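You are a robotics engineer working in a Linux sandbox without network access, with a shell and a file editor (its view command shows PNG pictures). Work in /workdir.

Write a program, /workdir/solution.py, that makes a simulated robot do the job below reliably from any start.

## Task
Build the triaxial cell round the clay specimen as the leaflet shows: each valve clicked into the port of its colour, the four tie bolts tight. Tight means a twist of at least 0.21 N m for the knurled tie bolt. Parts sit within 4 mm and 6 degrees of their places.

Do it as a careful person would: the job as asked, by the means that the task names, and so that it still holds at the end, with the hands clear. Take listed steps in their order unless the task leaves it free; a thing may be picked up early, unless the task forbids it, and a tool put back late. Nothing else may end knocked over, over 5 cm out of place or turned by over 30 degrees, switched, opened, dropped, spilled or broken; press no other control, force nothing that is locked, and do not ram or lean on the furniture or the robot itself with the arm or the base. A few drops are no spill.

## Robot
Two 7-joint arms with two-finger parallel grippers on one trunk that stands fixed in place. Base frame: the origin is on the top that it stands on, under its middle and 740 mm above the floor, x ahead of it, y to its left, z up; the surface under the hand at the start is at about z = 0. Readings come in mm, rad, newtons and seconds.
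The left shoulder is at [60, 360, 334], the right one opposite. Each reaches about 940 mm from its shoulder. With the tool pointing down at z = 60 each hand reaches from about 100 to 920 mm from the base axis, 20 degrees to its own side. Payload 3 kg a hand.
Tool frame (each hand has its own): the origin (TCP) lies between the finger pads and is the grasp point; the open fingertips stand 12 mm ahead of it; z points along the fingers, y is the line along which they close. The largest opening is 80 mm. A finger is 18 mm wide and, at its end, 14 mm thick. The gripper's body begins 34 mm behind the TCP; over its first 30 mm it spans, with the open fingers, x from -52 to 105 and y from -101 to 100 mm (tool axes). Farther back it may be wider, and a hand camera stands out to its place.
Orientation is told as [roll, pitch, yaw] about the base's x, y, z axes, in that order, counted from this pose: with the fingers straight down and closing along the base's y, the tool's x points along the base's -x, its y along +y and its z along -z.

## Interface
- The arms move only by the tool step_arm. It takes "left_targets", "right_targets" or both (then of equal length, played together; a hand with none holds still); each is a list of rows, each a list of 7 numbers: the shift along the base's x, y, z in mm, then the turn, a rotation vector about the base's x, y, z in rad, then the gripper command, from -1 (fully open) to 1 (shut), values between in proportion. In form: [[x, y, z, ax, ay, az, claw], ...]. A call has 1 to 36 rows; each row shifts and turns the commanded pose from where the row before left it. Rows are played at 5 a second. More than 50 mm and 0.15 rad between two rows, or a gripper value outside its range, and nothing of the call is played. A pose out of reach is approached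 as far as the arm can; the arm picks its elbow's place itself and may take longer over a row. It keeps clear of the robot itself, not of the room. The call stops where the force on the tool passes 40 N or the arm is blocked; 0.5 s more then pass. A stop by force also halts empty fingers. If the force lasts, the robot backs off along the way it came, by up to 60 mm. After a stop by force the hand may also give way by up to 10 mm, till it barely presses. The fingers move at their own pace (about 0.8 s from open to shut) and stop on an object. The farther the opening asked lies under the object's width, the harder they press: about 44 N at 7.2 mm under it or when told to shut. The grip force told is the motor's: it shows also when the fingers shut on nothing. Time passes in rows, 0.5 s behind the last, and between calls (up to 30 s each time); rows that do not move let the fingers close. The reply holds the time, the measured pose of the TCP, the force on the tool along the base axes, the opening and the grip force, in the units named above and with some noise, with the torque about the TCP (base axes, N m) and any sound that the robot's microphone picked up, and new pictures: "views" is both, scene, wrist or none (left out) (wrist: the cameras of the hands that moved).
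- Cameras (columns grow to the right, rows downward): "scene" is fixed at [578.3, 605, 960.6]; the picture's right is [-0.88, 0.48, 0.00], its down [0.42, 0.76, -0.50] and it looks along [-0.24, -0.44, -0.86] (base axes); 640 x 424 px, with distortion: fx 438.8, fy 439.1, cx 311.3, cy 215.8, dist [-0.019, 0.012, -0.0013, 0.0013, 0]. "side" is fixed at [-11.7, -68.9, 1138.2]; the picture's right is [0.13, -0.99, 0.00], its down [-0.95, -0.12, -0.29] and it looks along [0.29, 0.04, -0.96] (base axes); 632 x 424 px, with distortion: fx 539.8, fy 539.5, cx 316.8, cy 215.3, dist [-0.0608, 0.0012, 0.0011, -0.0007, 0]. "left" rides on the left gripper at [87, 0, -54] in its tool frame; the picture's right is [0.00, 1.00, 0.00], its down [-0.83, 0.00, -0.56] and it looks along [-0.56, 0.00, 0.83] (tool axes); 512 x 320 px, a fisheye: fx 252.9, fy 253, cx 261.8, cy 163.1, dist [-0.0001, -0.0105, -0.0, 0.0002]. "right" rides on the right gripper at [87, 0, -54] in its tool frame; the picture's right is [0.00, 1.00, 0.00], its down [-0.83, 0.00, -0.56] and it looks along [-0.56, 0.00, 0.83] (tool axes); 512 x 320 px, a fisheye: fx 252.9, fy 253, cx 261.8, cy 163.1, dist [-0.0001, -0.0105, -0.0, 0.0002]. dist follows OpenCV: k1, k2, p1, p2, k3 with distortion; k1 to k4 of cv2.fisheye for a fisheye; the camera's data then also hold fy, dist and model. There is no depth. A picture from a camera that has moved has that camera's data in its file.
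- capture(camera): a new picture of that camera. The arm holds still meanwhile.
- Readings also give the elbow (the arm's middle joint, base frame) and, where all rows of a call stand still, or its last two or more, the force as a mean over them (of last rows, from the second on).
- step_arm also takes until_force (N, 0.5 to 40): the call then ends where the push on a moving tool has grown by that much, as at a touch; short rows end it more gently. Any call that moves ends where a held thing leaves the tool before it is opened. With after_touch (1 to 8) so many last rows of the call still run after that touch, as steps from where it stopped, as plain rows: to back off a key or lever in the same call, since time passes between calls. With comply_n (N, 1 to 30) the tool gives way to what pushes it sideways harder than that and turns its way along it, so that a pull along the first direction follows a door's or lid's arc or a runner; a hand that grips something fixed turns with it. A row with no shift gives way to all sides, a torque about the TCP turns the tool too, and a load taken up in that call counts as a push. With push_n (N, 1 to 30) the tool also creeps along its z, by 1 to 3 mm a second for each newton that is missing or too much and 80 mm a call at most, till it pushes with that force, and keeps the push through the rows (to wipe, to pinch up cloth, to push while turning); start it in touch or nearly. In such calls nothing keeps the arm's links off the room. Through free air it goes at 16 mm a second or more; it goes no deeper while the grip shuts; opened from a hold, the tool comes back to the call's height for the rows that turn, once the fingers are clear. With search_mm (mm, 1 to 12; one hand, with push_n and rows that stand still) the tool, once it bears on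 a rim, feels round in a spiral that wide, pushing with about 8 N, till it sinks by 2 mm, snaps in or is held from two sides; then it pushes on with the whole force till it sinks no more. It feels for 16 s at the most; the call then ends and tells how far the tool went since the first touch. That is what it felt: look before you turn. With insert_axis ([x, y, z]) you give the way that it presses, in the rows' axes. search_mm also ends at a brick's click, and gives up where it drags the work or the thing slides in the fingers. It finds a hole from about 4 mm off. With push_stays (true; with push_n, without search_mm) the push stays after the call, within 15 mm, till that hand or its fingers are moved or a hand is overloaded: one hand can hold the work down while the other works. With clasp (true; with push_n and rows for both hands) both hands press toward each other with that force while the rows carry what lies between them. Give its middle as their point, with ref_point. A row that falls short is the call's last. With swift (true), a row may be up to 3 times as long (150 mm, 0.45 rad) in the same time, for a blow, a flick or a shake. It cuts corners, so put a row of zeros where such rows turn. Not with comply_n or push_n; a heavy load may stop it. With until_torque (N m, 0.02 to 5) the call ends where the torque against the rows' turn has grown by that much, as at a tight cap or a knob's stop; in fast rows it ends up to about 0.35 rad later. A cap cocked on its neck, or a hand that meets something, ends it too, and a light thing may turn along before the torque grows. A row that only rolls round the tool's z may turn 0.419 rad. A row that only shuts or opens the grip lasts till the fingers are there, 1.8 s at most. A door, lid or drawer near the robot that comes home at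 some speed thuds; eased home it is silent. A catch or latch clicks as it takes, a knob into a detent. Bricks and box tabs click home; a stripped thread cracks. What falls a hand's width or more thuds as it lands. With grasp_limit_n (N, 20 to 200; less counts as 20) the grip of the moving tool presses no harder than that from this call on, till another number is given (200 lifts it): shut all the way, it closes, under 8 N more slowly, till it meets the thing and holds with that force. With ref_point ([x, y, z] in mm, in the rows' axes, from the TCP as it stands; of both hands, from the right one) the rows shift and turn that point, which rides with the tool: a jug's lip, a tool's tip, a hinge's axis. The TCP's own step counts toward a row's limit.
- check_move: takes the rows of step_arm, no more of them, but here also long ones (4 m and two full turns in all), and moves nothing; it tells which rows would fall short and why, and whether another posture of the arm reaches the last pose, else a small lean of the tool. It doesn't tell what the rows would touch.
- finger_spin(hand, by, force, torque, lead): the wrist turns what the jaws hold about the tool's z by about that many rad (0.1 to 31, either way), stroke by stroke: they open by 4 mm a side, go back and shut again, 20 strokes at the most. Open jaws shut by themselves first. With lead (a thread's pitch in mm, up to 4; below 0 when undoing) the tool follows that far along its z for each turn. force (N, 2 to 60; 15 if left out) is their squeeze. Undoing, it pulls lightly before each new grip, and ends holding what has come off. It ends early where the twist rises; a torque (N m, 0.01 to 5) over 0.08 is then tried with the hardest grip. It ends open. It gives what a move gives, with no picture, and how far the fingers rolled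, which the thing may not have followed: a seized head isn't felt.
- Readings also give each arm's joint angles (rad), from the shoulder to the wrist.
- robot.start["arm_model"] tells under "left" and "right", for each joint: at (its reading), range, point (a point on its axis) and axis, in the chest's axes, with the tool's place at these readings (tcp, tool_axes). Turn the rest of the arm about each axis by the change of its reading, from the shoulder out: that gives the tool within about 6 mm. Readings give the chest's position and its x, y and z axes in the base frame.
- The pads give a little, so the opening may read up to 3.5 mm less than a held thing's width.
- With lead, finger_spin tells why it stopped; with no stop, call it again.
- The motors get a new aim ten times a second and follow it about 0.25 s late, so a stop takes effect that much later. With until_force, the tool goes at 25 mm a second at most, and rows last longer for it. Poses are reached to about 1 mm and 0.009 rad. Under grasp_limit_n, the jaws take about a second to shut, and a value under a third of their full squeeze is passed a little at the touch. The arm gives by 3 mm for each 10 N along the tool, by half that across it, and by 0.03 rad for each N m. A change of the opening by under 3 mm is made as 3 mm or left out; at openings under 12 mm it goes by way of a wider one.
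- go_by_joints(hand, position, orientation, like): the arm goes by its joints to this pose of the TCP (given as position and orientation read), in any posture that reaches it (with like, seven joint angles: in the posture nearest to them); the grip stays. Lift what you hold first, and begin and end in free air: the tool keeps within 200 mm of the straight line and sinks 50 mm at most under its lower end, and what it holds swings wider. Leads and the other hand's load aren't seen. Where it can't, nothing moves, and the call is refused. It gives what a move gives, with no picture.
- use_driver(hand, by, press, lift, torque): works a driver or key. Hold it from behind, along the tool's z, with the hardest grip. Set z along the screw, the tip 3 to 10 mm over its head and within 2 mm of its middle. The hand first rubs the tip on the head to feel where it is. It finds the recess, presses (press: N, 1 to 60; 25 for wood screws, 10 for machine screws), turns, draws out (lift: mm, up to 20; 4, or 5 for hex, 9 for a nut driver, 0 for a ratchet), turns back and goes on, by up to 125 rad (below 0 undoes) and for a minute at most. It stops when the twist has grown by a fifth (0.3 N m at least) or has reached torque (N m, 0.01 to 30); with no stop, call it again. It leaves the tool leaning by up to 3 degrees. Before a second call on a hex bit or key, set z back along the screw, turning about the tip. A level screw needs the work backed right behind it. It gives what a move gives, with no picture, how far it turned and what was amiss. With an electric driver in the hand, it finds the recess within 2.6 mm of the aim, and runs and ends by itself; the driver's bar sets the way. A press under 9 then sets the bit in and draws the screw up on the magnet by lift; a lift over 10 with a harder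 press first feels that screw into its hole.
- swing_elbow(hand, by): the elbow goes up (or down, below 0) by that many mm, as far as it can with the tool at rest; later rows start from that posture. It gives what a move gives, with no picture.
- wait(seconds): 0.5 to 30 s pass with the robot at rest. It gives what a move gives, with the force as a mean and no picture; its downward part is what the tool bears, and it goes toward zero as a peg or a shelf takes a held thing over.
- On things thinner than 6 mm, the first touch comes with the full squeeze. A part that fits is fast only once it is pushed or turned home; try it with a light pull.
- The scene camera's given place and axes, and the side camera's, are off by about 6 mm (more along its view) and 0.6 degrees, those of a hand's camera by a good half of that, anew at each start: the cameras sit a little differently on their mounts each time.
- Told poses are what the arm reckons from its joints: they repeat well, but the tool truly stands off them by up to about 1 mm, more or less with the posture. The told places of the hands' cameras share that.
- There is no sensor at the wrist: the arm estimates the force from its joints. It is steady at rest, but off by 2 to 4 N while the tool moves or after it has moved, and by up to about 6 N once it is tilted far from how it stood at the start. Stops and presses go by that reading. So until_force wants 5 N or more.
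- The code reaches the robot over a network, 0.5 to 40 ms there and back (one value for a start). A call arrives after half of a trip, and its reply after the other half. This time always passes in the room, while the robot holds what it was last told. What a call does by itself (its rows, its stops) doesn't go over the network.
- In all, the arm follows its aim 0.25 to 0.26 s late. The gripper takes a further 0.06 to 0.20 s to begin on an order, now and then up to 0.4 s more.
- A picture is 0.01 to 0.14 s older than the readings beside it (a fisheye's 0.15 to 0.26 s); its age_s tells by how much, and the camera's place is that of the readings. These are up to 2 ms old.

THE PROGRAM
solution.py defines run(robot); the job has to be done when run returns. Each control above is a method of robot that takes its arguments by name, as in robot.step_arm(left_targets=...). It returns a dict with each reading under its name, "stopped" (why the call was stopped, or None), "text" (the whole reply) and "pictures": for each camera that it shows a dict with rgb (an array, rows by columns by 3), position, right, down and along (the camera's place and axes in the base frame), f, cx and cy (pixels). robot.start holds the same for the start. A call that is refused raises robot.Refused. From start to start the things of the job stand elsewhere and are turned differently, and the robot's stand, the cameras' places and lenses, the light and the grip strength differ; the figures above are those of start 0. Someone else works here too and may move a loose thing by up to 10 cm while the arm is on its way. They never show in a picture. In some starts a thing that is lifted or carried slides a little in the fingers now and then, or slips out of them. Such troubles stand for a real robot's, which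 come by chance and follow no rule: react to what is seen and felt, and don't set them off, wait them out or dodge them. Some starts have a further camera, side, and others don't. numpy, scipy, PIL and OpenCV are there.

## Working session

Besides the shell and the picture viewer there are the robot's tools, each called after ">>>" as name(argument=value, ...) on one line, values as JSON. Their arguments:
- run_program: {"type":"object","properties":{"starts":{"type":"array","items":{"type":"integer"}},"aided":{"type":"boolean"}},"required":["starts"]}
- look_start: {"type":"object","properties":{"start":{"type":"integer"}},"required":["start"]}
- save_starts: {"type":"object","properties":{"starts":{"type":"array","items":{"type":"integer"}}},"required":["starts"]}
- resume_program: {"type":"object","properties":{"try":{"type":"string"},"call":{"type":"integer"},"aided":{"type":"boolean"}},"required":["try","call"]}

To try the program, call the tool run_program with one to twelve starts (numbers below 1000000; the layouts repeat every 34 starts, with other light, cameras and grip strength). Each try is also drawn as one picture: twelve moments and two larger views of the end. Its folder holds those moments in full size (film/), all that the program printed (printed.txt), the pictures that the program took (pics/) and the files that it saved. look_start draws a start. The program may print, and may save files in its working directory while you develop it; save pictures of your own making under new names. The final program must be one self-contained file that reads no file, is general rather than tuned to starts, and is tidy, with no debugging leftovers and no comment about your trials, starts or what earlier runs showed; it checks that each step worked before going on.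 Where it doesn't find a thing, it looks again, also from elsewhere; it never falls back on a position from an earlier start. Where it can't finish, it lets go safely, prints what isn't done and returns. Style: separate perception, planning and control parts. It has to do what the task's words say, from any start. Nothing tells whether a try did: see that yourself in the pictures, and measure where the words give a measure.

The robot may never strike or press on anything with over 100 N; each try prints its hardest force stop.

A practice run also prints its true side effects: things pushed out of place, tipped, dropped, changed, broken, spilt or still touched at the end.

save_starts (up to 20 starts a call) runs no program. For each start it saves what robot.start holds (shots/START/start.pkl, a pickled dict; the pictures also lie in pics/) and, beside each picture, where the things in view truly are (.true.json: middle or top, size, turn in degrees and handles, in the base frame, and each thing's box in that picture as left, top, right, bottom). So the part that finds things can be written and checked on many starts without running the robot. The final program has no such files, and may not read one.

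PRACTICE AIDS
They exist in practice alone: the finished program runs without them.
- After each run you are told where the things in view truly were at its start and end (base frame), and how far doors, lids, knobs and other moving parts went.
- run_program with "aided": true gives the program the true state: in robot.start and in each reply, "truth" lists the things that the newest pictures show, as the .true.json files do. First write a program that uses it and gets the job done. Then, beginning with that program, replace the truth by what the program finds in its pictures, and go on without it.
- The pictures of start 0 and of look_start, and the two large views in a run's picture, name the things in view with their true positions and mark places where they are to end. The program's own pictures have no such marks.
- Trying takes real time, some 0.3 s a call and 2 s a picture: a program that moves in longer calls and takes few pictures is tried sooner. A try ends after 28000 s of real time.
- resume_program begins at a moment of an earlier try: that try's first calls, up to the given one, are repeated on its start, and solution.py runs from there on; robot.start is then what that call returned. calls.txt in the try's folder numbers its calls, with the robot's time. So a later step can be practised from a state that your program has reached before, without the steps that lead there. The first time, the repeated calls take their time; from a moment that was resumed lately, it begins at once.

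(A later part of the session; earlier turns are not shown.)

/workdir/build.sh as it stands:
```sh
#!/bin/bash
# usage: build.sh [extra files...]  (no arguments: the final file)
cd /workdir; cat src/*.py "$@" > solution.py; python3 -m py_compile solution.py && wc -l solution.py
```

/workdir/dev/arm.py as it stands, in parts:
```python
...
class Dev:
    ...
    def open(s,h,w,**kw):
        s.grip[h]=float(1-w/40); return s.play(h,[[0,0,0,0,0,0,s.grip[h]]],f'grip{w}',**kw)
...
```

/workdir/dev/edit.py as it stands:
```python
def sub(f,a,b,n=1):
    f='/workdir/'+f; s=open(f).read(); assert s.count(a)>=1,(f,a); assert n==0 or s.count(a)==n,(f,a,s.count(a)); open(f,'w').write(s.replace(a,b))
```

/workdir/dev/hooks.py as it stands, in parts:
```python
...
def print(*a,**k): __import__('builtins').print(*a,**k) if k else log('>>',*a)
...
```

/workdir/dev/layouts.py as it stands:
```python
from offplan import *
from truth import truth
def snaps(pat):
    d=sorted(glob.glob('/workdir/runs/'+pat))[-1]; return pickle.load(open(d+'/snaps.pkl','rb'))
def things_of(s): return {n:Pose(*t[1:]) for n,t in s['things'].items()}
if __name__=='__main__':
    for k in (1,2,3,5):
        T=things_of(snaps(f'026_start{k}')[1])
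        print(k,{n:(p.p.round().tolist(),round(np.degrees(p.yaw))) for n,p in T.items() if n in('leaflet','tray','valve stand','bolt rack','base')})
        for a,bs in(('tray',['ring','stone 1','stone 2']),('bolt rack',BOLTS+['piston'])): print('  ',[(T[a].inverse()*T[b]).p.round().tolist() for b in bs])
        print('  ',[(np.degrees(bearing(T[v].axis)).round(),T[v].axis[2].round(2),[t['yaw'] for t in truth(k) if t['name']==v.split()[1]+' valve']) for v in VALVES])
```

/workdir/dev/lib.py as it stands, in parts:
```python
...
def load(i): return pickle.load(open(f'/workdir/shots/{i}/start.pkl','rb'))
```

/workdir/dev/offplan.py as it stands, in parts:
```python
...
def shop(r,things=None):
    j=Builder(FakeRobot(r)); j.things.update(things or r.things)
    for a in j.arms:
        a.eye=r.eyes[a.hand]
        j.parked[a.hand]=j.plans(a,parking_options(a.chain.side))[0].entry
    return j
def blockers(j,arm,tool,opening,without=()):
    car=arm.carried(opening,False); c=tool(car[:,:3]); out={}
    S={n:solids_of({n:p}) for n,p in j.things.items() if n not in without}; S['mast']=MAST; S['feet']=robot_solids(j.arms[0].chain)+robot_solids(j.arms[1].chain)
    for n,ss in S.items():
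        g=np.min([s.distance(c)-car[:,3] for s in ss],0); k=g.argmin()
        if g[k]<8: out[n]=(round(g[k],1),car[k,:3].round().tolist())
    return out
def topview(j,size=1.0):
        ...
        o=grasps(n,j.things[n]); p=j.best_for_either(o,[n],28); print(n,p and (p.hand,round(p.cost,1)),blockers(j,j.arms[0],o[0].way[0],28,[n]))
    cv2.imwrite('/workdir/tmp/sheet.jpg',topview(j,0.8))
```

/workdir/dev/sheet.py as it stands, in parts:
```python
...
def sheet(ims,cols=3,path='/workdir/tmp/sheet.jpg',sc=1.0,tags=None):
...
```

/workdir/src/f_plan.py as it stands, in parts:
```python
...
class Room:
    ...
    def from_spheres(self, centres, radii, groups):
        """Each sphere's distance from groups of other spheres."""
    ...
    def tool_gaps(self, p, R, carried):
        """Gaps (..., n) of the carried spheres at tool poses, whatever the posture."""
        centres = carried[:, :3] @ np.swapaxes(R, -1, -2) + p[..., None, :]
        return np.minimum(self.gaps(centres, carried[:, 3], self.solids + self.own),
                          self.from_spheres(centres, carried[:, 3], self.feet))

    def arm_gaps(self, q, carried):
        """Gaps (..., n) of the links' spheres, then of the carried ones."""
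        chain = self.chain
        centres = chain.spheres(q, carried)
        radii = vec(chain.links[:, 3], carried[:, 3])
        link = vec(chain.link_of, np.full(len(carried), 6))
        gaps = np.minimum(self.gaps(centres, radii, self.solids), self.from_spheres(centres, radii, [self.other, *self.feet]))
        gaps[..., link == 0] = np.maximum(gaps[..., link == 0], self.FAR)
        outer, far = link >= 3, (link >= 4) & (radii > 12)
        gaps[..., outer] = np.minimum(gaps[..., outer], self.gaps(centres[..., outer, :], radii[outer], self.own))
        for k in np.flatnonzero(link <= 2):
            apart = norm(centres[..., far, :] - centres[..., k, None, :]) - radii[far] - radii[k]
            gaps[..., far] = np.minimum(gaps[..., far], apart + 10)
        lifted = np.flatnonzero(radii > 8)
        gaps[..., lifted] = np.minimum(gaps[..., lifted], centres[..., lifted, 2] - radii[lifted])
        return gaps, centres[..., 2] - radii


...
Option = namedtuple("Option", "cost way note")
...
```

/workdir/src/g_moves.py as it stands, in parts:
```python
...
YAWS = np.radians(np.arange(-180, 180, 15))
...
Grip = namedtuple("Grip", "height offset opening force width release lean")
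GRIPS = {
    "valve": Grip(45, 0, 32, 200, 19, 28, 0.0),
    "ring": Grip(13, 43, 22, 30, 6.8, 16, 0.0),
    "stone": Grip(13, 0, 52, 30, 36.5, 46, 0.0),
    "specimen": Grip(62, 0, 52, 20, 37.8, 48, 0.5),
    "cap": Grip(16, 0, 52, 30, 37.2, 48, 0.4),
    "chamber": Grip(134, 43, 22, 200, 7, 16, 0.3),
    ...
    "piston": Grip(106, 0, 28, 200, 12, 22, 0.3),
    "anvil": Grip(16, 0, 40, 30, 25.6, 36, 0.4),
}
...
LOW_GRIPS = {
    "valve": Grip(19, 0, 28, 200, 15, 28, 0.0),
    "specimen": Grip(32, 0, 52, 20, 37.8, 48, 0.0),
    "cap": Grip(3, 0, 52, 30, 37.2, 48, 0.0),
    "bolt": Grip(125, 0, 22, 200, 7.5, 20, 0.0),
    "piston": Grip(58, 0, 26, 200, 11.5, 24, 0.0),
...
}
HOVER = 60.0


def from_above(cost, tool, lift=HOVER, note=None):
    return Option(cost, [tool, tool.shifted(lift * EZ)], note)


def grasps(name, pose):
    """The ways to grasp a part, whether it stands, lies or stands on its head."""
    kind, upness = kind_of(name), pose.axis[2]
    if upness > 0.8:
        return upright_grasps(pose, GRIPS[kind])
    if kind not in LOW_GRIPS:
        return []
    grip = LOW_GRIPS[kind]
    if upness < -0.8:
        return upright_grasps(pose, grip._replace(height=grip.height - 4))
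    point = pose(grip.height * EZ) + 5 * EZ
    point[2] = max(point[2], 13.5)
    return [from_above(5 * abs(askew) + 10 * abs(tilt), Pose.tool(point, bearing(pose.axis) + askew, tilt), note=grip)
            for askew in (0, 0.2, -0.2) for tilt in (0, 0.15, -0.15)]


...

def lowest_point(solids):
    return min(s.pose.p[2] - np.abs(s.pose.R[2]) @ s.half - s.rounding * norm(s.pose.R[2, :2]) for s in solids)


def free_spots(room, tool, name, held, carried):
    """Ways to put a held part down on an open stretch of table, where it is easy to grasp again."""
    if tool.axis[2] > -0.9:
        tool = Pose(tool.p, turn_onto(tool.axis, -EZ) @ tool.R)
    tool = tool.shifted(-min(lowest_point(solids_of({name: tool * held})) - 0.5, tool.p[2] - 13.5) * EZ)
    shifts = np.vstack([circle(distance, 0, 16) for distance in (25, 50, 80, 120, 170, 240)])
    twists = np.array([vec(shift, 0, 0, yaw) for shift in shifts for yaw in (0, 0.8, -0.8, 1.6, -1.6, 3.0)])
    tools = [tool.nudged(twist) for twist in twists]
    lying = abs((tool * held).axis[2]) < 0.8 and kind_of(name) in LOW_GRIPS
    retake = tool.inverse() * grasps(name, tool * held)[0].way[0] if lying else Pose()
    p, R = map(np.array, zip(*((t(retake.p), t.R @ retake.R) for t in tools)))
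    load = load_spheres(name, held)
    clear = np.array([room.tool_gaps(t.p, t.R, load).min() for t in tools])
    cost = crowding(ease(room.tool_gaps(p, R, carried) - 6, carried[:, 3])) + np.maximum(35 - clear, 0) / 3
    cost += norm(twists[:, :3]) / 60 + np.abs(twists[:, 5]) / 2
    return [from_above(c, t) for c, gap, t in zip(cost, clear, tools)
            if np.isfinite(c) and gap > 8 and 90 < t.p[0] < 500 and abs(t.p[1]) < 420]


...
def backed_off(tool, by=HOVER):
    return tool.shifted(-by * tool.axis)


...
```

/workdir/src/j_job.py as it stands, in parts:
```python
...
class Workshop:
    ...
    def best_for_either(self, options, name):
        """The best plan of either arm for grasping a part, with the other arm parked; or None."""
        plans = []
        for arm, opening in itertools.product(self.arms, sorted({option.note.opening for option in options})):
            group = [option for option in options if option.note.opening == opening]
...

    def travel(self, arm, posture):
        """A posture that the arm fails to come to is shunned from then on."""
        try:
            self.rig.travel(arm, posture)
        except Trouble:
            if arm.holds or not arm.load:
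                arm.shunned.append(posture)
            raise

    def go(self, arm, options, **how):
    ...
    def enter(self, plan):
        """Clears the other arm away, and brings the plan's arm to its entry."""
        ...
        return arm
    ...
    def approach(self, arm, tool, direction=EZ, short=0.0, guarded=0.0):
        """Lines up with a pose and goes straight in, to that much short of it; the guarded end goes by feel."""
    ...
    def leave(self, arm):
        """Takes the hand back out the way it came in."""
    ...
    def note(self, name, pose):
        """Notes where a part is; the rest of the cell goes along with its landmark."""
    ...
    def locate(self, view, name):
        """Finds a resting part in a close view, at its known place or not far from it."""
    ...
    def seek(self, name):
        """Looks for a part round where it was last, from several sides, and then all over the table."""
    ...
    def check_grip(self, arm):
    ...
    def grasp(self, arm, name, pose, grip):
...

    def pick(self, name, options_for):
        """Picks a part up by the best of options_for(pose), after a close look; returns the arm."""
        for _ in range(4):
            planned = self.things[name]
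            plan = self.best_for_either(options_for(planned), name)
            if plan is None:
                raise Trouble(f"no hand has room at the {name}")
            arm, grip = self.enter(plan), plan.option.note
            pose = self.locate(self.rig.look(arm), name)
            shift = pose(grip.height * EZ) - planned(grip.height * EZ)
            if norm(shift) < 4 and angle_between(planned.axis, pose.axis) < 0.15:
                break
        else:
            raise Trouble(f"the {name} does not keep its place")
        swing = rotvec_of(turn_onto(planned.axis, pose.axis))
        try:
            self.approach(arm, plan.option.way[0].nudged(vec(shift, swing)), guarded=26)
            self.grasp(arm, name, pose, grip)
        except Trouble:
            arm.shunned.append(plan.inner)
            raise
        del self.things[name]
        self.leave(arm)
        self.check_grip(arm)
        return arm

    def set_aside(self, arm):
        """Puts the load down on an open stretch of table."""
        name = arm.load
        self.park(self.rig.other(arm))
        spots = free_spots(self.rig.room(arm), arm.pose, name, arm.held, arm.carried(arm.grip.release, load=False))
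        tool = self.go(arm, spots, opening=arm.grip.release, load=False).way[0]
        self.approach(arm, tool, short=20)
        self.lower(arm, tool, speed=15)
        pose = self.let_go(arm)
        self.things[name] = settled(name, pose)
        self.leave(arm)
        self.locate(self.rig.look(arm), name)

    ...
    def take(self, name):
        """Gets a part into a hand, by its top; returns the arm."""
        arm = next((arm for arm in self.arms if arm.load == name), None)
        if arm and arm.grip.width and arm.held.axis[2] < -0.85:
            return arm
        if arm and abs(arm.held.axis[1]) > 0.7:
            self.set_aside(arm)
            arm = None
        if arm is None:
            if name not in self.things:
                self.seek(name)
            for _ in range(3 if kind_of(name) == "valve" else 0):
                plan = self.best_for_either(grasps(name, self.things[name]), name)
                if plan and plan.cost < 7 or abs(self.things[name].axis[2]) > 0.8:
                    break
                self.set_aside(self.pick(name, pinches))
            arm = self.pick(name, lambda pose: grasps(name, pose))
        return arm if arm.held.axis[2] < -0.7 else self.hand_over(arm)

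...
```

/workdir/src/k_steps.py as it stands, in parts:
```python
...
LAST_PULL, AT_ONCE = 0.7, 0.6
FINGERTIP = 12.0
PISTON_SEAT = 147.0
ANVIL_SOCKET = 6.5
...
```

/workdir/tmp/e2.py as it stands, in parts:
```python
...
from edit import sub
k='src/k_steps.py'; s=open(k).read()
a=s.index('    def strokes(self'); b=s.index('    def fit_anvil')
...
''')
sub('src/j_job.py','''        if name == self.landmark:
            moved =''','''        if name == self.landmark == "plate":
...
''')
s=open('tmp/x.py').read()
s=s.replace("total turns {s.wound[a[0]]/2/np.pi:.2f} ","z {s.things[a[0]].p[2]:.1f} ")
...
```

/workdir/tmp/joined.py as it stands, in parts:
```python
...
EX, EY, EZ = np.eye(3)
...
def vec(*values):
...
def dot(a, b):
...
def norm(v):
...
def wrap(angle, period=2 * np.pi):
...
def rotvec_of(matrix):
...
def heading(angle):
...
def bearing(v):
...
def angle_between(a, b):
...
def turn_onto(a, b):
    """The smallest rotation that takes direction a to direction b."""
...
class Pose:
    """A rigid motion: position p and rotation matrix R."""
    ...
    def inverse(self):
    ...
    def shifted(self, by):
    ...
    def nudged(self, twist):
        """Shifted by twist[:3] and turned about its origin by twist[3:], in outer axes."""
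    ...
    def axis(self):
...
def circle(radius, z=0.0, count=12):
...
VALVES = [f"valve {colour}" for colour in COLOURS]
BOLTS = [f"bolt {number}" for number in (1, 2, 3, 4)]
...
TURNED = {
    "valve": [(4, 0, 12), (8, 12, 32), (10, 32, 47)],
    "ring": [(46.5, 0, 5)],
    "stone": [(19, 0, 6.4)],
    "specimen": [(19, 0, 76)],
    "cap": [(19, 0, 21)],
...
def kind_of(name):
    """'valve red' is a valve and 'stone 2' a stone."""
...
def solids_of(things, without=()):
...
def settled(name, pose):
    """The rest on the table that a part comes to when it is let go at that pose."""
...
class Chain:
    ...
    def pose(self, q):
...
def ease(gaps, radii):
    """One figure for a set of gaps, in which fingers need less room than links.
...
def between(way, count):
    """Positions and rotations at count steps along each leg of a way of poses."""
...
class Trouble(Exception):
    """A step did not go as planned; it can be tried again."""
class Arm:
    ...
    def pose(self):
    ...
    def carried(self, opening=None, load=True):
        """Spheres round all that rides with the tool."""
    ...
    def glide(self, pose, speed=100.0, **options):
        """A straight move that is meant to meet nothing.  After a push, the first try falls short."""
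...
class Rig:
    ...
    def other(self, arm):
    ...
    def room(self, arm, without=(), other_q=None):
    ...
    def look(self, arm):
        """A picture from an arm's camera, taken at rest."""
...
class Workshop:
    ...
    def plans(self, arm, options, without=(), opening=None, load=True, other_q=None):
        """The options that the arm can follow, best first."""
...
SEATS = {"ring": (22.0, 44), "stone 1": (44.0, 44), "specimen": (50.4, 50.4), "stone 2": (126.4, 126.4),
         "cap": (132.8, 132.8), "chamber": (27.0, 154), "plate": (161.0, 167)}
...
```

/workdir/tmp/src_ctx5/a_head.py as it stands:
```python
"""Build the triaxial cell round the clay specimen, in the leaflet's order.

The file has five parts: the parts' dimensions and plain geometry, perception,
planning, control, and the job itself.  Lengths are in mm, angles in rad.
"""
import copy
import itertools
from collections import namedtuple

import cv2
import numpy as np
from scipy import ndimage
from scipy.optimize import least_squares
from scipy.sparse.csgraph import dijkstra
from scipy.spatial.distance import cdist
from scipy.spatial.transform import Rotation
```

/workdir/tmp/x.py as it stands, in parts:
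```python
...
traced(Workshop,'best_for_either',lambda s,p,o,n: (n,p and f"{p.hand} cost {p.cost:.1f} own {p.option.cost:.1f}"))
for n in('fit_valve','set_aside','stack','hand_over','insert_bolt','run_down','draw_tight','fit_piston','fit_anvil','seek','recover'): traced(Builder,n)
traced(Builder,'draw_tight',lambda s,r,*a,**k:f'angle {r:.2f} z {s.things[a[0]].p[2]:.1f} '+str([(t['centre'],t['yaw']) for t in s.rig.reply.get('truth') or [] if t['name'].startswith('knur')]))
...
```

```bash
cd /workdir/dev; cat > /tmp/e.py <<'E'
import sys,re; sys.path.insert(0,'/workdir/dev')
from edit import sub
f='/workdir/src/g_moves.py'; s=open(f).read()
a=s.index('def grasps(name, pose):'); b=s.index('def lowest_point(')
s=s[:a]+'''def tip_depth(tool):
    """How far below the TCP the fingertips' lowest corner is."""
    return FINGERTIP * abs(tool.axis[2]) + 9 * abs(tool.R[2, 0])


def off_the_table(tool):
    """The pose drawn back along the fingers until their tips clear the table."""
    return tool.shifted(max(tip_depth(tool) + 1.5 - tool.p[2], 0) * tool.axis / tool.axis[2])


def grasps(name, pose):
    """The ways to grasp a part, whether it stands, lies or stands on its head."""
    kind, upness = kind_of(name), pose.axis[2]
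    if upness > 0.8:
        return upright_grasps(pose, GRIPS[kind])
    if kind not in LOW_GRIPS:
        return []
    grip = LOW_GRIPS[kind]
    if upness < -0.8:
        return upright_grasps(pose, grip._replace(height=grip.height - 4))
    point, yaw = pose(grip.height * EZ) + 5 * EZ, bearing(pose.axis)
    return [from_above(5 * abs(askew) + 10 * abs(tilt), off_the_table(Pose.tool(point, yaw + askew, tilt)), note=grip)
            for askew in (0, 0.2, -0.2) for tilt in (0, 0.15, -0.15)]


def upright_grasps(pose, grip):
    tilts = np.arange(-5, 6) * 0.15
    lean = turn_onto(EZ, pose.axis * np.sign(pose.axis[2]))
    options = []
    for yaw, tilt, offset in itertools.product(YAWS, tilts[np.abs(tilts) < grip.lean + 0.01], sorted({grip.offset, -grip.offset})):
        R = lean @ Pose.tool(pose.p, yaw, tilt).R
        tool = off_the_table(Pose(pose(grip.height * EZ) + offset * R[:, 1], R))
        options.append(from_above(8 * abs(tilt), tool, HOVER + 15, grip))
    return options


def footprint(name, pose):
    """Points round a turned part as it is seen from above."""
    sections = TURNED[kind_of(name)]
    if abs(pose.axis[2]) > 0.8:
        return pose.p + circle(max(sections)[0], 0, 48)
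    rim = [np.linspace([0, -r, z], [0, r, z], 21) for r, *ends in sections for z in ends]
    rim += [np.linspace([0, s * r, a], [0, s * r, b], 21) for r, a, b in sections for s in (1, -1)]
    return np.vstack(rim) @ [np.zeros(3), np.cross(EZ, pose.axis), pose.axis] + pose.p


def middle_of(name, pose):
    return pose(TURNED[kind_of(name)][-1][2] / 2 * EZ)


def pinches(name, pose):
    """Any grasps of a small part that will do for taking it out of a tight corner."""
    kind = kind_of(name)
    if kind == "valve" and abs(pose.axis[2]) < 0.8:
        return lying_pinches(name, pose)
    if kind not in ("stone", "cap", "anvil") or pose.axis[2] < 0.8:
        return []
    touched = pose((TURNED[kind][0][2] - 3.5) * EZ)
    tools = [(tilt, Pose.tool(touched, yaw, tilt)) for yaw in YAWS for tilt in (-0.3, -0.45, -0.6, 0.7, 0.85, 1.0)]
    return [from_above(6 * abs(tilt), off_the_table(backed_off(tool, 6)), HOVER, GRIPS[kind]) for tilt, tool in tools]


def lying_pinches(name, pose):
    """Grasps from side to side or from end to end, wherever the pads find faces that lie opposite each other."""
    rim, centre = footprint(name, pose), middle_of(name, pose)
    options = []
    for askew in np.radians(np.arange(0, 360, 10)):
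        yaw = bearing(pose.axis) + askew
        ahead, aside = heading(yaw), heading(yaw + np.pi / 2)
        x, y = (rim - centre) @ ahead, (rim - centre) @ aside
        for middle in np.arange(x.min() + 2, x.max(), 2.0):
            pad, swept = np.abs(x - middle) < 8, np.abs(x - middle) < 11
            low, high = y[swept].min(), y[swept].max()
            first, second = x[pad & (y < y[pad].min() + 0.6)], x[pad & (y > y[pad].max() - 0.6)]
            skew = max(first.min() - second.max(), second.min() - first.max(), 0) / np.ptp(y[pad])
            if (skew < 0.35 and np.ptp(y[pad]) > 40) or (abs(wrap(askew, np.pi)) < 0.55 and np.ptp(y[pad]) > 14):
                point = centre + middle * ahead + (low + high) / 2 * aside
                opening = 6 * np.ceil((high - low + 5) / 6)
                grip = Grip(dot(point - pose.p, pose.axis), 0, opening, 30, None, opening + 3, 0)
                cost = 5 * abs(wrap(askew, np.pi / 2)) + abs(middle - 2.5 * np.cos(askew)) / 8
                options += [from_above(cost + 6 * abs(tilt), off_the_table(Pose.tool(point, yaw, tilt)), HOVER, grip)
                            for tilt in (0, 0.3, -0.3, -0.47, 0.7)]
    return options


def shoves(room, name, pose, distance=45.0):
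    """Ways to push a low part along the table with one finger of the open hand, to where there is more room."""
    if kind_of(name) not in ("valve", "cap", "anvil") or pose.p[2] > 25:
        return []
    centre, grip = middle_of(name, pose) * [1, 1, 0], Grip(0, 0, 80, 0, None, 80, 0)
    rim, options = footprint(name, pose) - centre, []
    for yaw, side in itertools.product(YAWS, (1, -1)):
        ahead, way = heading(yaw), side * heading(yaw + np.pi / 2)
        x, y = rim @ ahead, rim @ way
        open_by = room.tool_gaps(centre + distance * way, np.eye(3), np.array([[0, 0, 80, 60], [0, 0, 12, 24.0]]))
        cost = np.maximum(vec(24, 12) - open_by, 0).sum() / 8
        for off, tilt in itertools.product((0, 6, -6, 12, -12), (0, -0.3, -0.47, 0.35)):
            if (np.abs(x - off) < 5).any():
                tips = centre + off * ahead + (y[np.abs(x - off) < 11].min() - 3 + grip.opening / 2) * way
                start = off_the_table(Pose.tool(tips, yaw, tilt))
                end = start.shifted(distance * way)
                poses = [end.shifted(HOVER * EZ), end, start, start.shifted(HOVER * EZ)]
                options.append(Option(cost + abs(off) / 5 + 3 * abs(tilt), poses, grip))
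    return options


'''+s[b:]
open(f,'w').write(s)
sub('src/g_moves.py','HOVER = 60.0\n','HOVER = 60.0\nFINGERTIP = 12.0\n')
sub('src/k_steps.py','FINGERTIP = 12.0\n','')
sub('src/g_moves.py','"ring": Grip(13, 43, 22, 30, 6.8, 16, 0.0)','"ring": Grip(13, 43, 22, 30, 6.8, 16, 0.15)')
sub('src/g_moves.py','"specimen": Grip(62, 0, 52, 20, 37.8, 48, 0.5)','"specimen": Grip(62, 0, 52, 20, 37.8, 48, 0.75)')
sub('src/g_moves.py','"cap": Grip(16, 0, 52, 30, 37.2, 48, 0.4)','"cap": Grip(16, 0, 52, 30, 37.2, 48, 0.3)')
sub('src/g_moves.py','"anvil": Grip(16, 0, 40, 30, 25.6, 36, 0.4)','"anvil": Grip(16, 0, 40, 30, 25.6, 36, 0.45)')
sub('src/g_moves.py','''    if tool.axis[2] > -0.9:
        tool = Pose(tool.p, turn_onto(tool.axis, -EZ) @ tool.R)
    tool = tool.shifted(-min(lowest_point(solids_of({name: tool * held})) - 0.5, tool.p[2] - 13.5) * EZ)
''','''    if angle_between((tool * held).axis, settled(name, tool * held).axis) > 0.2:
        tool = Pose(tool.p, turn_onto(tool.axis, -EZ) @ tool.R)
    tool = tool.shifted(-min(lowest_point(solids_of({name: tool * held})) - 0.5, tool.p[2] - tip_depth(tool) - 1.5) * EZ)
''')
sub('src/g_moves.py','''    retake = tool.inverse() * grasps(name, tool * held)[0].way[0] if lying else Pose()
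''','''    retake = tool.inverse() * min(grasps(name, tool * held)[:None if lying else 1], key=lambda o: o.cost).way[0]
''')
sub('src/f_plan.py','''                          self.from_spheres(centres, carried[:, 3], self.feet))
''','''                          2 * self.from_spheres(centres, carried[:, 3], self.feet))
''')
sub('src/f_plan.py','''self.from_spheres(centres, radii, [self.other, *self.feet]))
''','''self.from_spheres(centres, radii, [self.other]))
        gaps = np.minimum(gaps, 2 * self.from_spheres(centres, radii, self.feet))
''')
E
python3 /tmp/e.py; grep -n "def free_spots" -A22 ../src/g_moves.py
```

```text
174:def free_spots(room, tool, name, held, carried):
175-    """Ways to put a held part down on an open stretch of table, where it is easy to grasp again."""
176-    if angle_between((tool * held).axis, settled(name, tool * held).axis) > 0.2:
177-        tool = Pose(tool.p, turn_onto(tool.axis, -EZ) @ tool.R)
178-    tool = tool.shifted(-min(lowest_point(solids_of({name: tool * held})) - 0.5, tool.p[2] - tip_depth(tool) - 1.5) * EZ)
179-    shifts = np.vstack([circle(distance, 0, 16) for distance in (25, 50, 80, 120, 170, 240)])
180-    twists = np.array([vec(shift, 0, 0, yaw) for shift in shifts for yaw in (0, 0.8, -0.8, 1.6, -1.6, 3.0)])
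181-    tools = [tool.nudged(twist) for twist in twists]
182-    lying = abs((tool * held).axis[2]) < 0.8 and kind_of(name) in LOW_GRIPS
183-    retake = tool.inverse() * min(grasps(name, tool * held)[:None if lying else 1], key=lambda o: o.cost).way[0]
184-    p, R = map(np.array, zip(*((t(retake.p), t.R @ retake.R) for t in tools)))
185-    load = load_spheres(name, held)
186-    clear = np.array([room.tool_gaps(t.p, t.R, load).min() for t in tools])
187-    cost = crowding(ease(room.tool_gaps(p, R, carried) - 6, carried[:, 3])) + np.maximum(35 - clear, 0) / 3
188-    cost += norm(twists[:, :3]) / 60 + np.abs(twists[:, 5]) / 2
189-    return [from_above(c, t) for c, gap, t in zip(cost, clear, tools)
190-            if np.isfinite(c) and gap > 8 and 90 < t.p[0] < 500 and abs(t.p[1]) < 420]
191-
192-
193-def closed_on(tool, pose, grip):
194-    """Where a part lies in the tool frame once the jaws have shut on it and squared it."""
195-    held = tool.inverse() * pose
196-    point = held(grip.height * EZ)
```

```bash
cd /workdir/dev; cat > /tmp/e.py <<'E'
import sys,re; sys.path.insert(0,'/workdir/dev')
from edit import sub
sub('src/g_moves.py','''    lying = abs((tool * held).axis[2]) < 0.8 and kind_of(name) in LOW_GRIPS
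    retake = tool.inverse() * min(grasps(name, tool * held)[:None if lying else 1], key=lambda o: o.cost).way[0]
''','''    retake = tool.inverse() * min(grasps(name, settled(name, tool * held)), key=lambda option: option.cost).way[0]
''')
f='/workdir/src/j_job.py'; s=open(f).read()
a=s.index('    def pick(self, name, options_for):'); b=s.index('    def set_aside(')
s=s[:a]+'''    def reach_for(self, name, options_for):
        """Brings a hand above a part by the best of options_for(name, pose), and takes a close look.

        Returns the arm, and the plan with its way corrected by that look.
        """
        for _ in range(4):
            planned = self.things[name]
            plan = self.best_for_either(options_for(name, planned), name)
            if plan is None:
                raise Trouble(f"no hand has room at the {name}")
            arm, spot = self.enter(plan), plan.option.note.height * EZ
            pose = self.locate(self.rig.look(arm), name)
            twist = vec(pose(spot) - planned(spot), rotvec_of(turn_onto(planned.axis, pose.axis)))
            if norm(twist[:3]) < 4 and norm(twist[3:]) < 0.15:
                return arm, plan._replace(option=plan.option._replace(way=[tool.nudged(twist) for tool in plan.option.way]))
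        raise Trouble(f"the {name} does not keep its place")

    def pick(self, name, options_for):
        """Picks a part up; returns the arm."""
        arm, plan = self.reach_for(name, options_for)
        with self.shunning(arm, plan.inner):
            self.approach(arm, plan.option.way[0], guarded=26)
            self.grasp(arm, name, self.things[name], plan.option.note)
        del self.things[name]
        self.leave(arm)
        self.check_grip(arm)
        return arm

    def shoves(self, name, pose):
        return shoves(self.rig.room(self.arms[0], [name]), name, pose)

    def shove(self, name):
        """Pushes a part along the table with one finger."""
        arm, plan = self.reach_for(name, self.shoves)
        _, end, start, _ = plan.option.way
        with self.shunning(arm, plan.inner):
            self.approach(arm, start, guarded=26)
            self.things[name] = self.lost[name] = self.things[name].shifted(0.8 * (end.p - start.p))
            arm.glide(end, 25, until_force=12)
        self.leave(arm)
        self.seek(name)

    def work_free(self, name):
        """Moves a part that lies in a tight corner to where it can be grasped properly."""
        def cost_of(options_for):
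            plan = self.best_for_either(options_for(name, self.things[name]), name)
            return plan.cost if plan else np.inf

        for _ in range(4):
            direct = cost_of(grasps)
            if direct < 7:
                return
            pinched, shoved = cost_of(pinches) + 2, cost_of(self.shoves) + 6
            if direct <= min(pinched, shoved):
                return
            if pinched <= shoved:
                self.set_aside(self.pick(name, pinches))
            else:
                self.shove(name)

'''+s[b:]
open(f,'w').write(s)
sub('src/j_job.py','''            for _ in range(3 if kind_of(name) == "valve" else 0):
                plan = self.best_for_either(grasps(name, self.things[name]), name)
                if plan and plan.cost < 7 or abs(self.things[name].axis[2]) > 0.8:
                    break
                self.set_aside(self.pick(name, pinches))
            arm = self.pick(name, lambda pose: grasps(name, pose))
''','''            self.work_free(name)
            arm = self.pick(name, grasps)
''')
sub('src/j_job.py','''    def travel(self, arm, posture):
        """A posture that the arm fails to come to is shunned from then on."""
        try:
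            self.rig.travel(arm, posture)
        except Trouble:
            if arm.holds or not arm.load:
                arm.shunned.append(posture)
            raise
''','''    @contextmanager
    def shunning(self, arm, posture):
        """A posture in which the arm fails is shunned from then on."""
        try:
            yield
        except Trouble:
            if arm.holds or not arm.load:
                arm.shunned.append(posture)
            raise

    def travel(self, arm, posture):
        with self.shunning(arm, posture):
            self.rig.travel(arm, posture)
''')
sub('src/a_head.py','from collections import namedtuple\n','from collections import namedtuple\nfrom contextlib import contextmanager\n')
sub('tmp/x.py',"'seek','recover')","'seek','recover','shove')")
E
python3 /tmp/e.py; cat > t_near4.py <<'E'
from layouts import *
import time,sys
r=Run('023_start28'); j=shop(r)
def costs(n):
    out=[]
    for f in(grasps,pinches,j.shoves):
        t=time.time(); p=j.best_for_either(f(n,j.things[n]),n); out.append(f"{p.hand[0]}{p.cost:.1f}({p.option.cost:.1f})" if p else '-')
        if f is grasps and p and p.cost<7: break
    return out
if __name__=='__main__':
  L={k:{n:Pose(*t) for n,t in T.items()} for k,T in pickle.load(open('/workdir/tmp/layouts.pkl','rb')).items()}
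  for k,T in L.items():
    j.things.clear(); j.things.update(T); s=[]
    for n in VALVES+list(SEATS)+BOLTS+['piston','anvil']:
        if n not in T: s.append(n+' MISSING'); continue
        c=costs(n)
        if len(c)>1: s.append(f"{n}: {' '.join(c)}")
        if n not in VALVES or n==VALVES[-1]:
            for m in VALVES+[n]: j.things.pop(m,None)
    print(k,' | '.join(s))
  j.things.clear()
  for n,p in(('anvil',(171,-359)),('anvil',(186,-295)),('anvil',(99,-40)),('stone 1',(194,378,17)),('stone 1',(188,308,17)),('stone 1',(203,385,17)),('stone 1',(210,356,17)),('ring',(186,425,17))):
    j.things[n]=Pose(vec(p,0)[:3]); print(n,p,costs(n)); del j.things[n]
E
time python3 t_near4.py
```

```text
1 valve blue: - r7.8(6.1) r9.0(7.6) | valve green: - l3.6(2.4) l6.8(6.1) | valve yellow: l8.4(2.5) l2.6(1.9) l2.4(1.3)
2 valve blue: - r0.3(0.0) r0.5(0.2) | valve yellow: - r0.4(0.0) r2.2(1.1) | stone 2: - r2.8(1.8) -
3 valve red: - r1.2(0.0) l2.0(0.8) | valve blue: - l5.1(3.9) l1.8(1.0)
12 valve red: - r2.5(1.9) l5.0(3.7) | valve blue: - r18.8(6.8) - | valve green: - r5.7(5.0) r9.4(7.3) | valve yellow: - l3.3(1.8) l8.4(7.2)
5 valve red: - r4.3(1.8) l5.5(3.9) | valve green: - l1.7(1.0) r6.5(6.1) | valve yellow: - l5.8(4.5) l17.5(9.2)
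6 valve red: - l1.9(0.9) r6.6(3.0) | valve green: - l1.0(0.0) l0.7(0.0) | specimen: r9.4(4.8) - -
7 valve red: - l2.6(0.0) r1.5(1.0) | valve green: l8.6(1.0) l4.6(3.6) l1.5(0.4) | specimen: - - -
8 valve red: - r7.7(2.8) r9.5(6.2)
0 valve red: - - l14.2(8.9) | valve green: - r4.7(1.8) r3.8(1.9) | valve yellow: - r0.4(0.1) r1.2(0.9)
4 valve red: - - - | valve blue: - r8.4(5.3) l24.1(13.1) | valve yellow: - l3.1(2.3) l2.7(1.3) | stone 1: - r4.8(2.7) - | stone 2: - l5.0(1.8) -
10 valve green: - l5.4(4.0) r5.4(1.9) | anvil: - - -
11 valve red: - r0.4(0.0) r1.0(0.8) | valve yellow: - r3.0(1.8) r1.7(1.0)
25 valve red: - - r11.8(8.7)
anvil (171, -359) ['-', '-', 'l22.8(12.8)']
anvil (186, -295) ['l4.3(3.6)']
anvil (99, -40) ['r12.0(3.6)', 'r6.9(5.1)', 'l3.9(3.0)']
stone 1 (194, 378, 17) ['-', 'r9.4(5.1)', '-']
stone 1 (188, 308, 17) ['-', 'r3.6(2.7)', '-']
stone 1 (203, 385, 17) ['-', 'l4.5(1.8)', '-']
stone 1 (210, 356, 17) ['-', 'r3.8(2.7)', '-']
ring (186, 425, 17) ['l4.0(1.2)']
real	4m11.962s
user	5m15.510s
sys	0m6.553s
```

```bash
cd /workdir/dev; cat > t_near3.py <<'E'
from t_near4 import *
L={k:{n:Pose(*t) for n,t in T.items()} for k,T in pickle.load(open('/workdir/tmp/layouts.pkl','rb')).items()}; ims=[]
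for k in(4,7,0,6):
    j.things.clear(); j.things.update(L[k]); im=topview(j,0.8)[100:,150:-100]; cv2.putText(im,str(k),(10,30),0,1,(0,0,0)); ims.append(cv2.resize(im,None,fx=0.8,fy=0.8))
cv2.imwrite('/workdir/tmp/sheet.jpg',np.vstack([np.hstack(ims[:2]),np.hstack(ims[2:])]))
def why(k,n,f):
    j.things.clear(); j.things.update(L[k]); O=f(n,j.things[n]); arm=j.arms[0]; res=[]
    room=j.rig.room(arm,[n],j.parked['right'])
    for o in O:
        car=arm.carried(o.note.opening,False); p,R=between(o.way,4); e=ease(room.tool_gaps(p,R,car),car[:,3]).min(); res.append(e)
    res=np.array(res); print(k,n,j.things[n].p,len(O),(res>3).sum())
    for i in np.argsort(-res)[:4]:
        t=O[i].way[-2]; print('   ',round(res[i],1),t.p,'yaw',np.degrees(bearing(t.R[:,1])-np.pi/2).round(),'tilt',np.arcsin(t.R[2,0]).round(2),blockers(j,arm,t,O[i].note.opening,[n]),[[round(p.cost,1) for p in j.plans(a,[O[i]],[n],O[i].note.opening,other_q=j.parked[j.rig.other(a).hand])] for a in j.arms])
why(7,'specimen',grasps); why(4,'valve red',pinches); why(4,'valve red',j.shoves); why(0,'valve red',pinches); why(12,'valve blue',pinches); why(12,'valve blue',j.shoves)
E
python3 t_near3.py
```

```text
7 specimen [179.47 352.17   0.  ] 264 0
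    2.5 [179.47 352.17  62.  ] yaw -180.0 tilt -0.75 {'stone 2': (np.float64(1.8), [92.0, 4.0, -60.0])} [[], []]
    2.5 [179.47 352.17  62.  ] yaw -195.0 tilt -0.75 {'stone 2': (np.float64(1.8), [92.0, -4.0, -60.0])} [[], []]
    -0.9 [179.47 352.17  62.  ] yaw -180.0 tilt -0.6 {} [[], []]
    -3.9 [179.47 352.17  62.  ] yaw -195.0 tilt -0.6 {} [[], []]
4 valve red [ 228.01 -296.2     7.21] 2155 0
    2.6 [ 228.97 -304.84   16.48] yaw -43.0 tilt 0.7 {'bolt rack': (np.float64(1.1), [12.0, 94.0, -42.0])} [[], []]
    1.3 [ 226.99 -304.04   16.48] yaw -43.0 tilt 0.7 {'bolt rack': (np.float64(0.6), [12.0, 94.0, -42.0])} [[], []]
    -0.2 [ 225.18 -303.05   16.48] yaw -43.0 tilt 0.7 {'bolt rack': (np.float64(-0.1), [12.0, 94.0, -42.0])} [[], []]
    -1.7 [ 223.37 -302.07   16.48] yaw -43.0 tilt 0.7 {'bolt rack': (np.float64(-0.7), [12.0, 94.0, -42.0])} [[], []]
4 valve red [ 228.01 -296.2     7.21] 960 0
    0.5 [ 221.   -282.94   13.5 ] yaw 75.0 tilt 0.0 {'bolt rack': (np.float64(5.2), [-41.0, 8.0, -55.0])} [[], []]
    -1.7 [ 212.27 -302.15   13.5 ] yaw -120.0 tilt 0.0 {'bolt rack': (np.float64(4.6), [12.0, -94.0, -42.0]), 'bolt 2': (np.float64(-1.2), [92.0, -4.0, -60.0]), 'bolt 4': (np.float64(7.5), [92.0, 4.0, -60.0])} [[], []]
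    -3.3 [ 215.27 -296.96   13.5 ] yaw -120.0 tilt 0.0 {'bolt rack': (np.float64(-0.0), [12.0, -94.0, -42.0]), 'bolt 2': (np.float64(-1.2), [92.0, -4.0, -60.0]), 'bolt 4': (np.float64(2.5), [92.0, 4.0, -60.0])} [[], []]
    -8.2 [ 212.07 -303.1    13.5 ] yaw -150.0 tilt 0.0 {'bolt rack': (np.float64(-3.5), [-12.0, -94.0, -42.0]), 'bolt 1': (np.float64(4.0), [12.0, -94.0, -42.0])} [[], []]
0 valve red [ 144.65 -302.06    7.21] 2155 0
    -2.9 [ 174.84 -279.68   15.62] yaw -163.0 tilt -0.3 {'bolt rack': (np.float64(0.3), [12.0, 69.0, -42.0]), 'valve stand': (np.float64(6.9), [92.0, -4.0, -60.0]), 'piston': (np.float64(2.5), [0.0, 46.0, -126.0])} [[], []]
    -3.7 [ 176.66 -278.78   15.62] yaw -163.0 tilt -0.3 {'bolt rack': (np.float64(-1.6), [12.0, 69.0, -42.0]), 'valve stand': (np.float64(7.5), [92.0, -4.0, -60.0]), 'piston': (np.float64(0.9), [0.0, 46.0, -126.0])} [[], []]
    -7.9 [ 178.47 -277.87   15.62] yaw -163.0 tilt -0.3 {'bolt rack': (np.float64(-3.3), [12.0, 69.0, -42.0]), 'piston': (np.float64(-0.7), [0.0, 46.0, -126.0])} [[], []]
    -8.9 [ 173.07 -280.75   15.62] yaw -163.0 tilt -0.3 {'bolt rack': (np.float64(2.3), [12.0, 69.0, -42.0]), 'valve stand': (np.float64(6.4), [92.0, -4.0, -60.0]), 'piston': (np.float64(4.1), [0.0, 46.0, -126.0])} [[], []]
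12 valve blue [ 183.93 -407.02    7.21] 2155 4
    10.3 [ 188.54 -401.46   16.27] yaw -223.0 tilt -0.47 {'piston': (np.float64(7.9), [0.0, -74.0, -126.0])} [[], []]
    7.8 [ 189.49 -403.38   16.27] yaw -223.0 tilt -0.47 {'piston': (np.float64(6.0), [0.0, -74.0, -126.0])} [[], []]
    7.5 [ 187.42 -399.73   16.27] yaw -223.0 tilt -0.47 {} [[], []]
    5.3 [ 190.6  -405.11   16.27] yaw -223.0 tilt -0.47 {'piston': (np.float64(4.1), [0.0, -74.0, -126.0])} [[], []]
12 valve blue [ 183.93 -407.02    7.21] 960 1
    12.9 [ 181.   -418.5    16.27] yaw -210.0 tilt -0.47 {} [[], []]
    -0.3 [ 180.11 -408.05   16.27] yaw -210.0 tilt -0.47 {'bolt rack': (np.float64(2.0), [92.0, -4.0, -60.0])} [[], []]
    -4.4 [ 193.22 -366.21   16.27] yaw -165.0 tilt -0.47 {} [[], []]
    -12.6 [ 185.43 -371.17   16.27] yaw -180.0 tilt -0.47 {'bolt rack': (np.float64(-8.9), [92.0, 4.0, -60.0])} [[], []]
```

View /workdir/tmp/sheet.jpg

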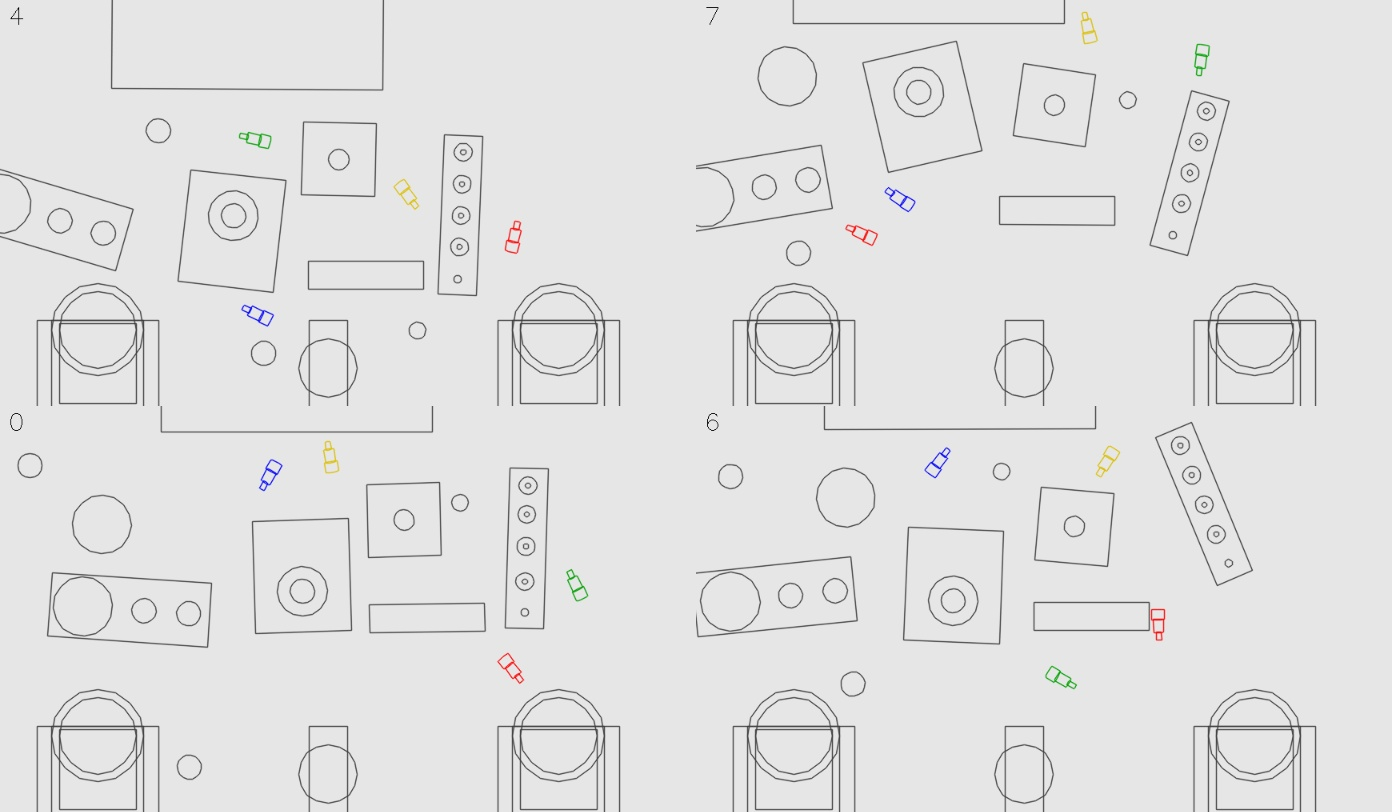

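```bash
cd /workdir; ./build.sh dev/hooks.py tmp/x.py
```

```text
2665 solution.py
```

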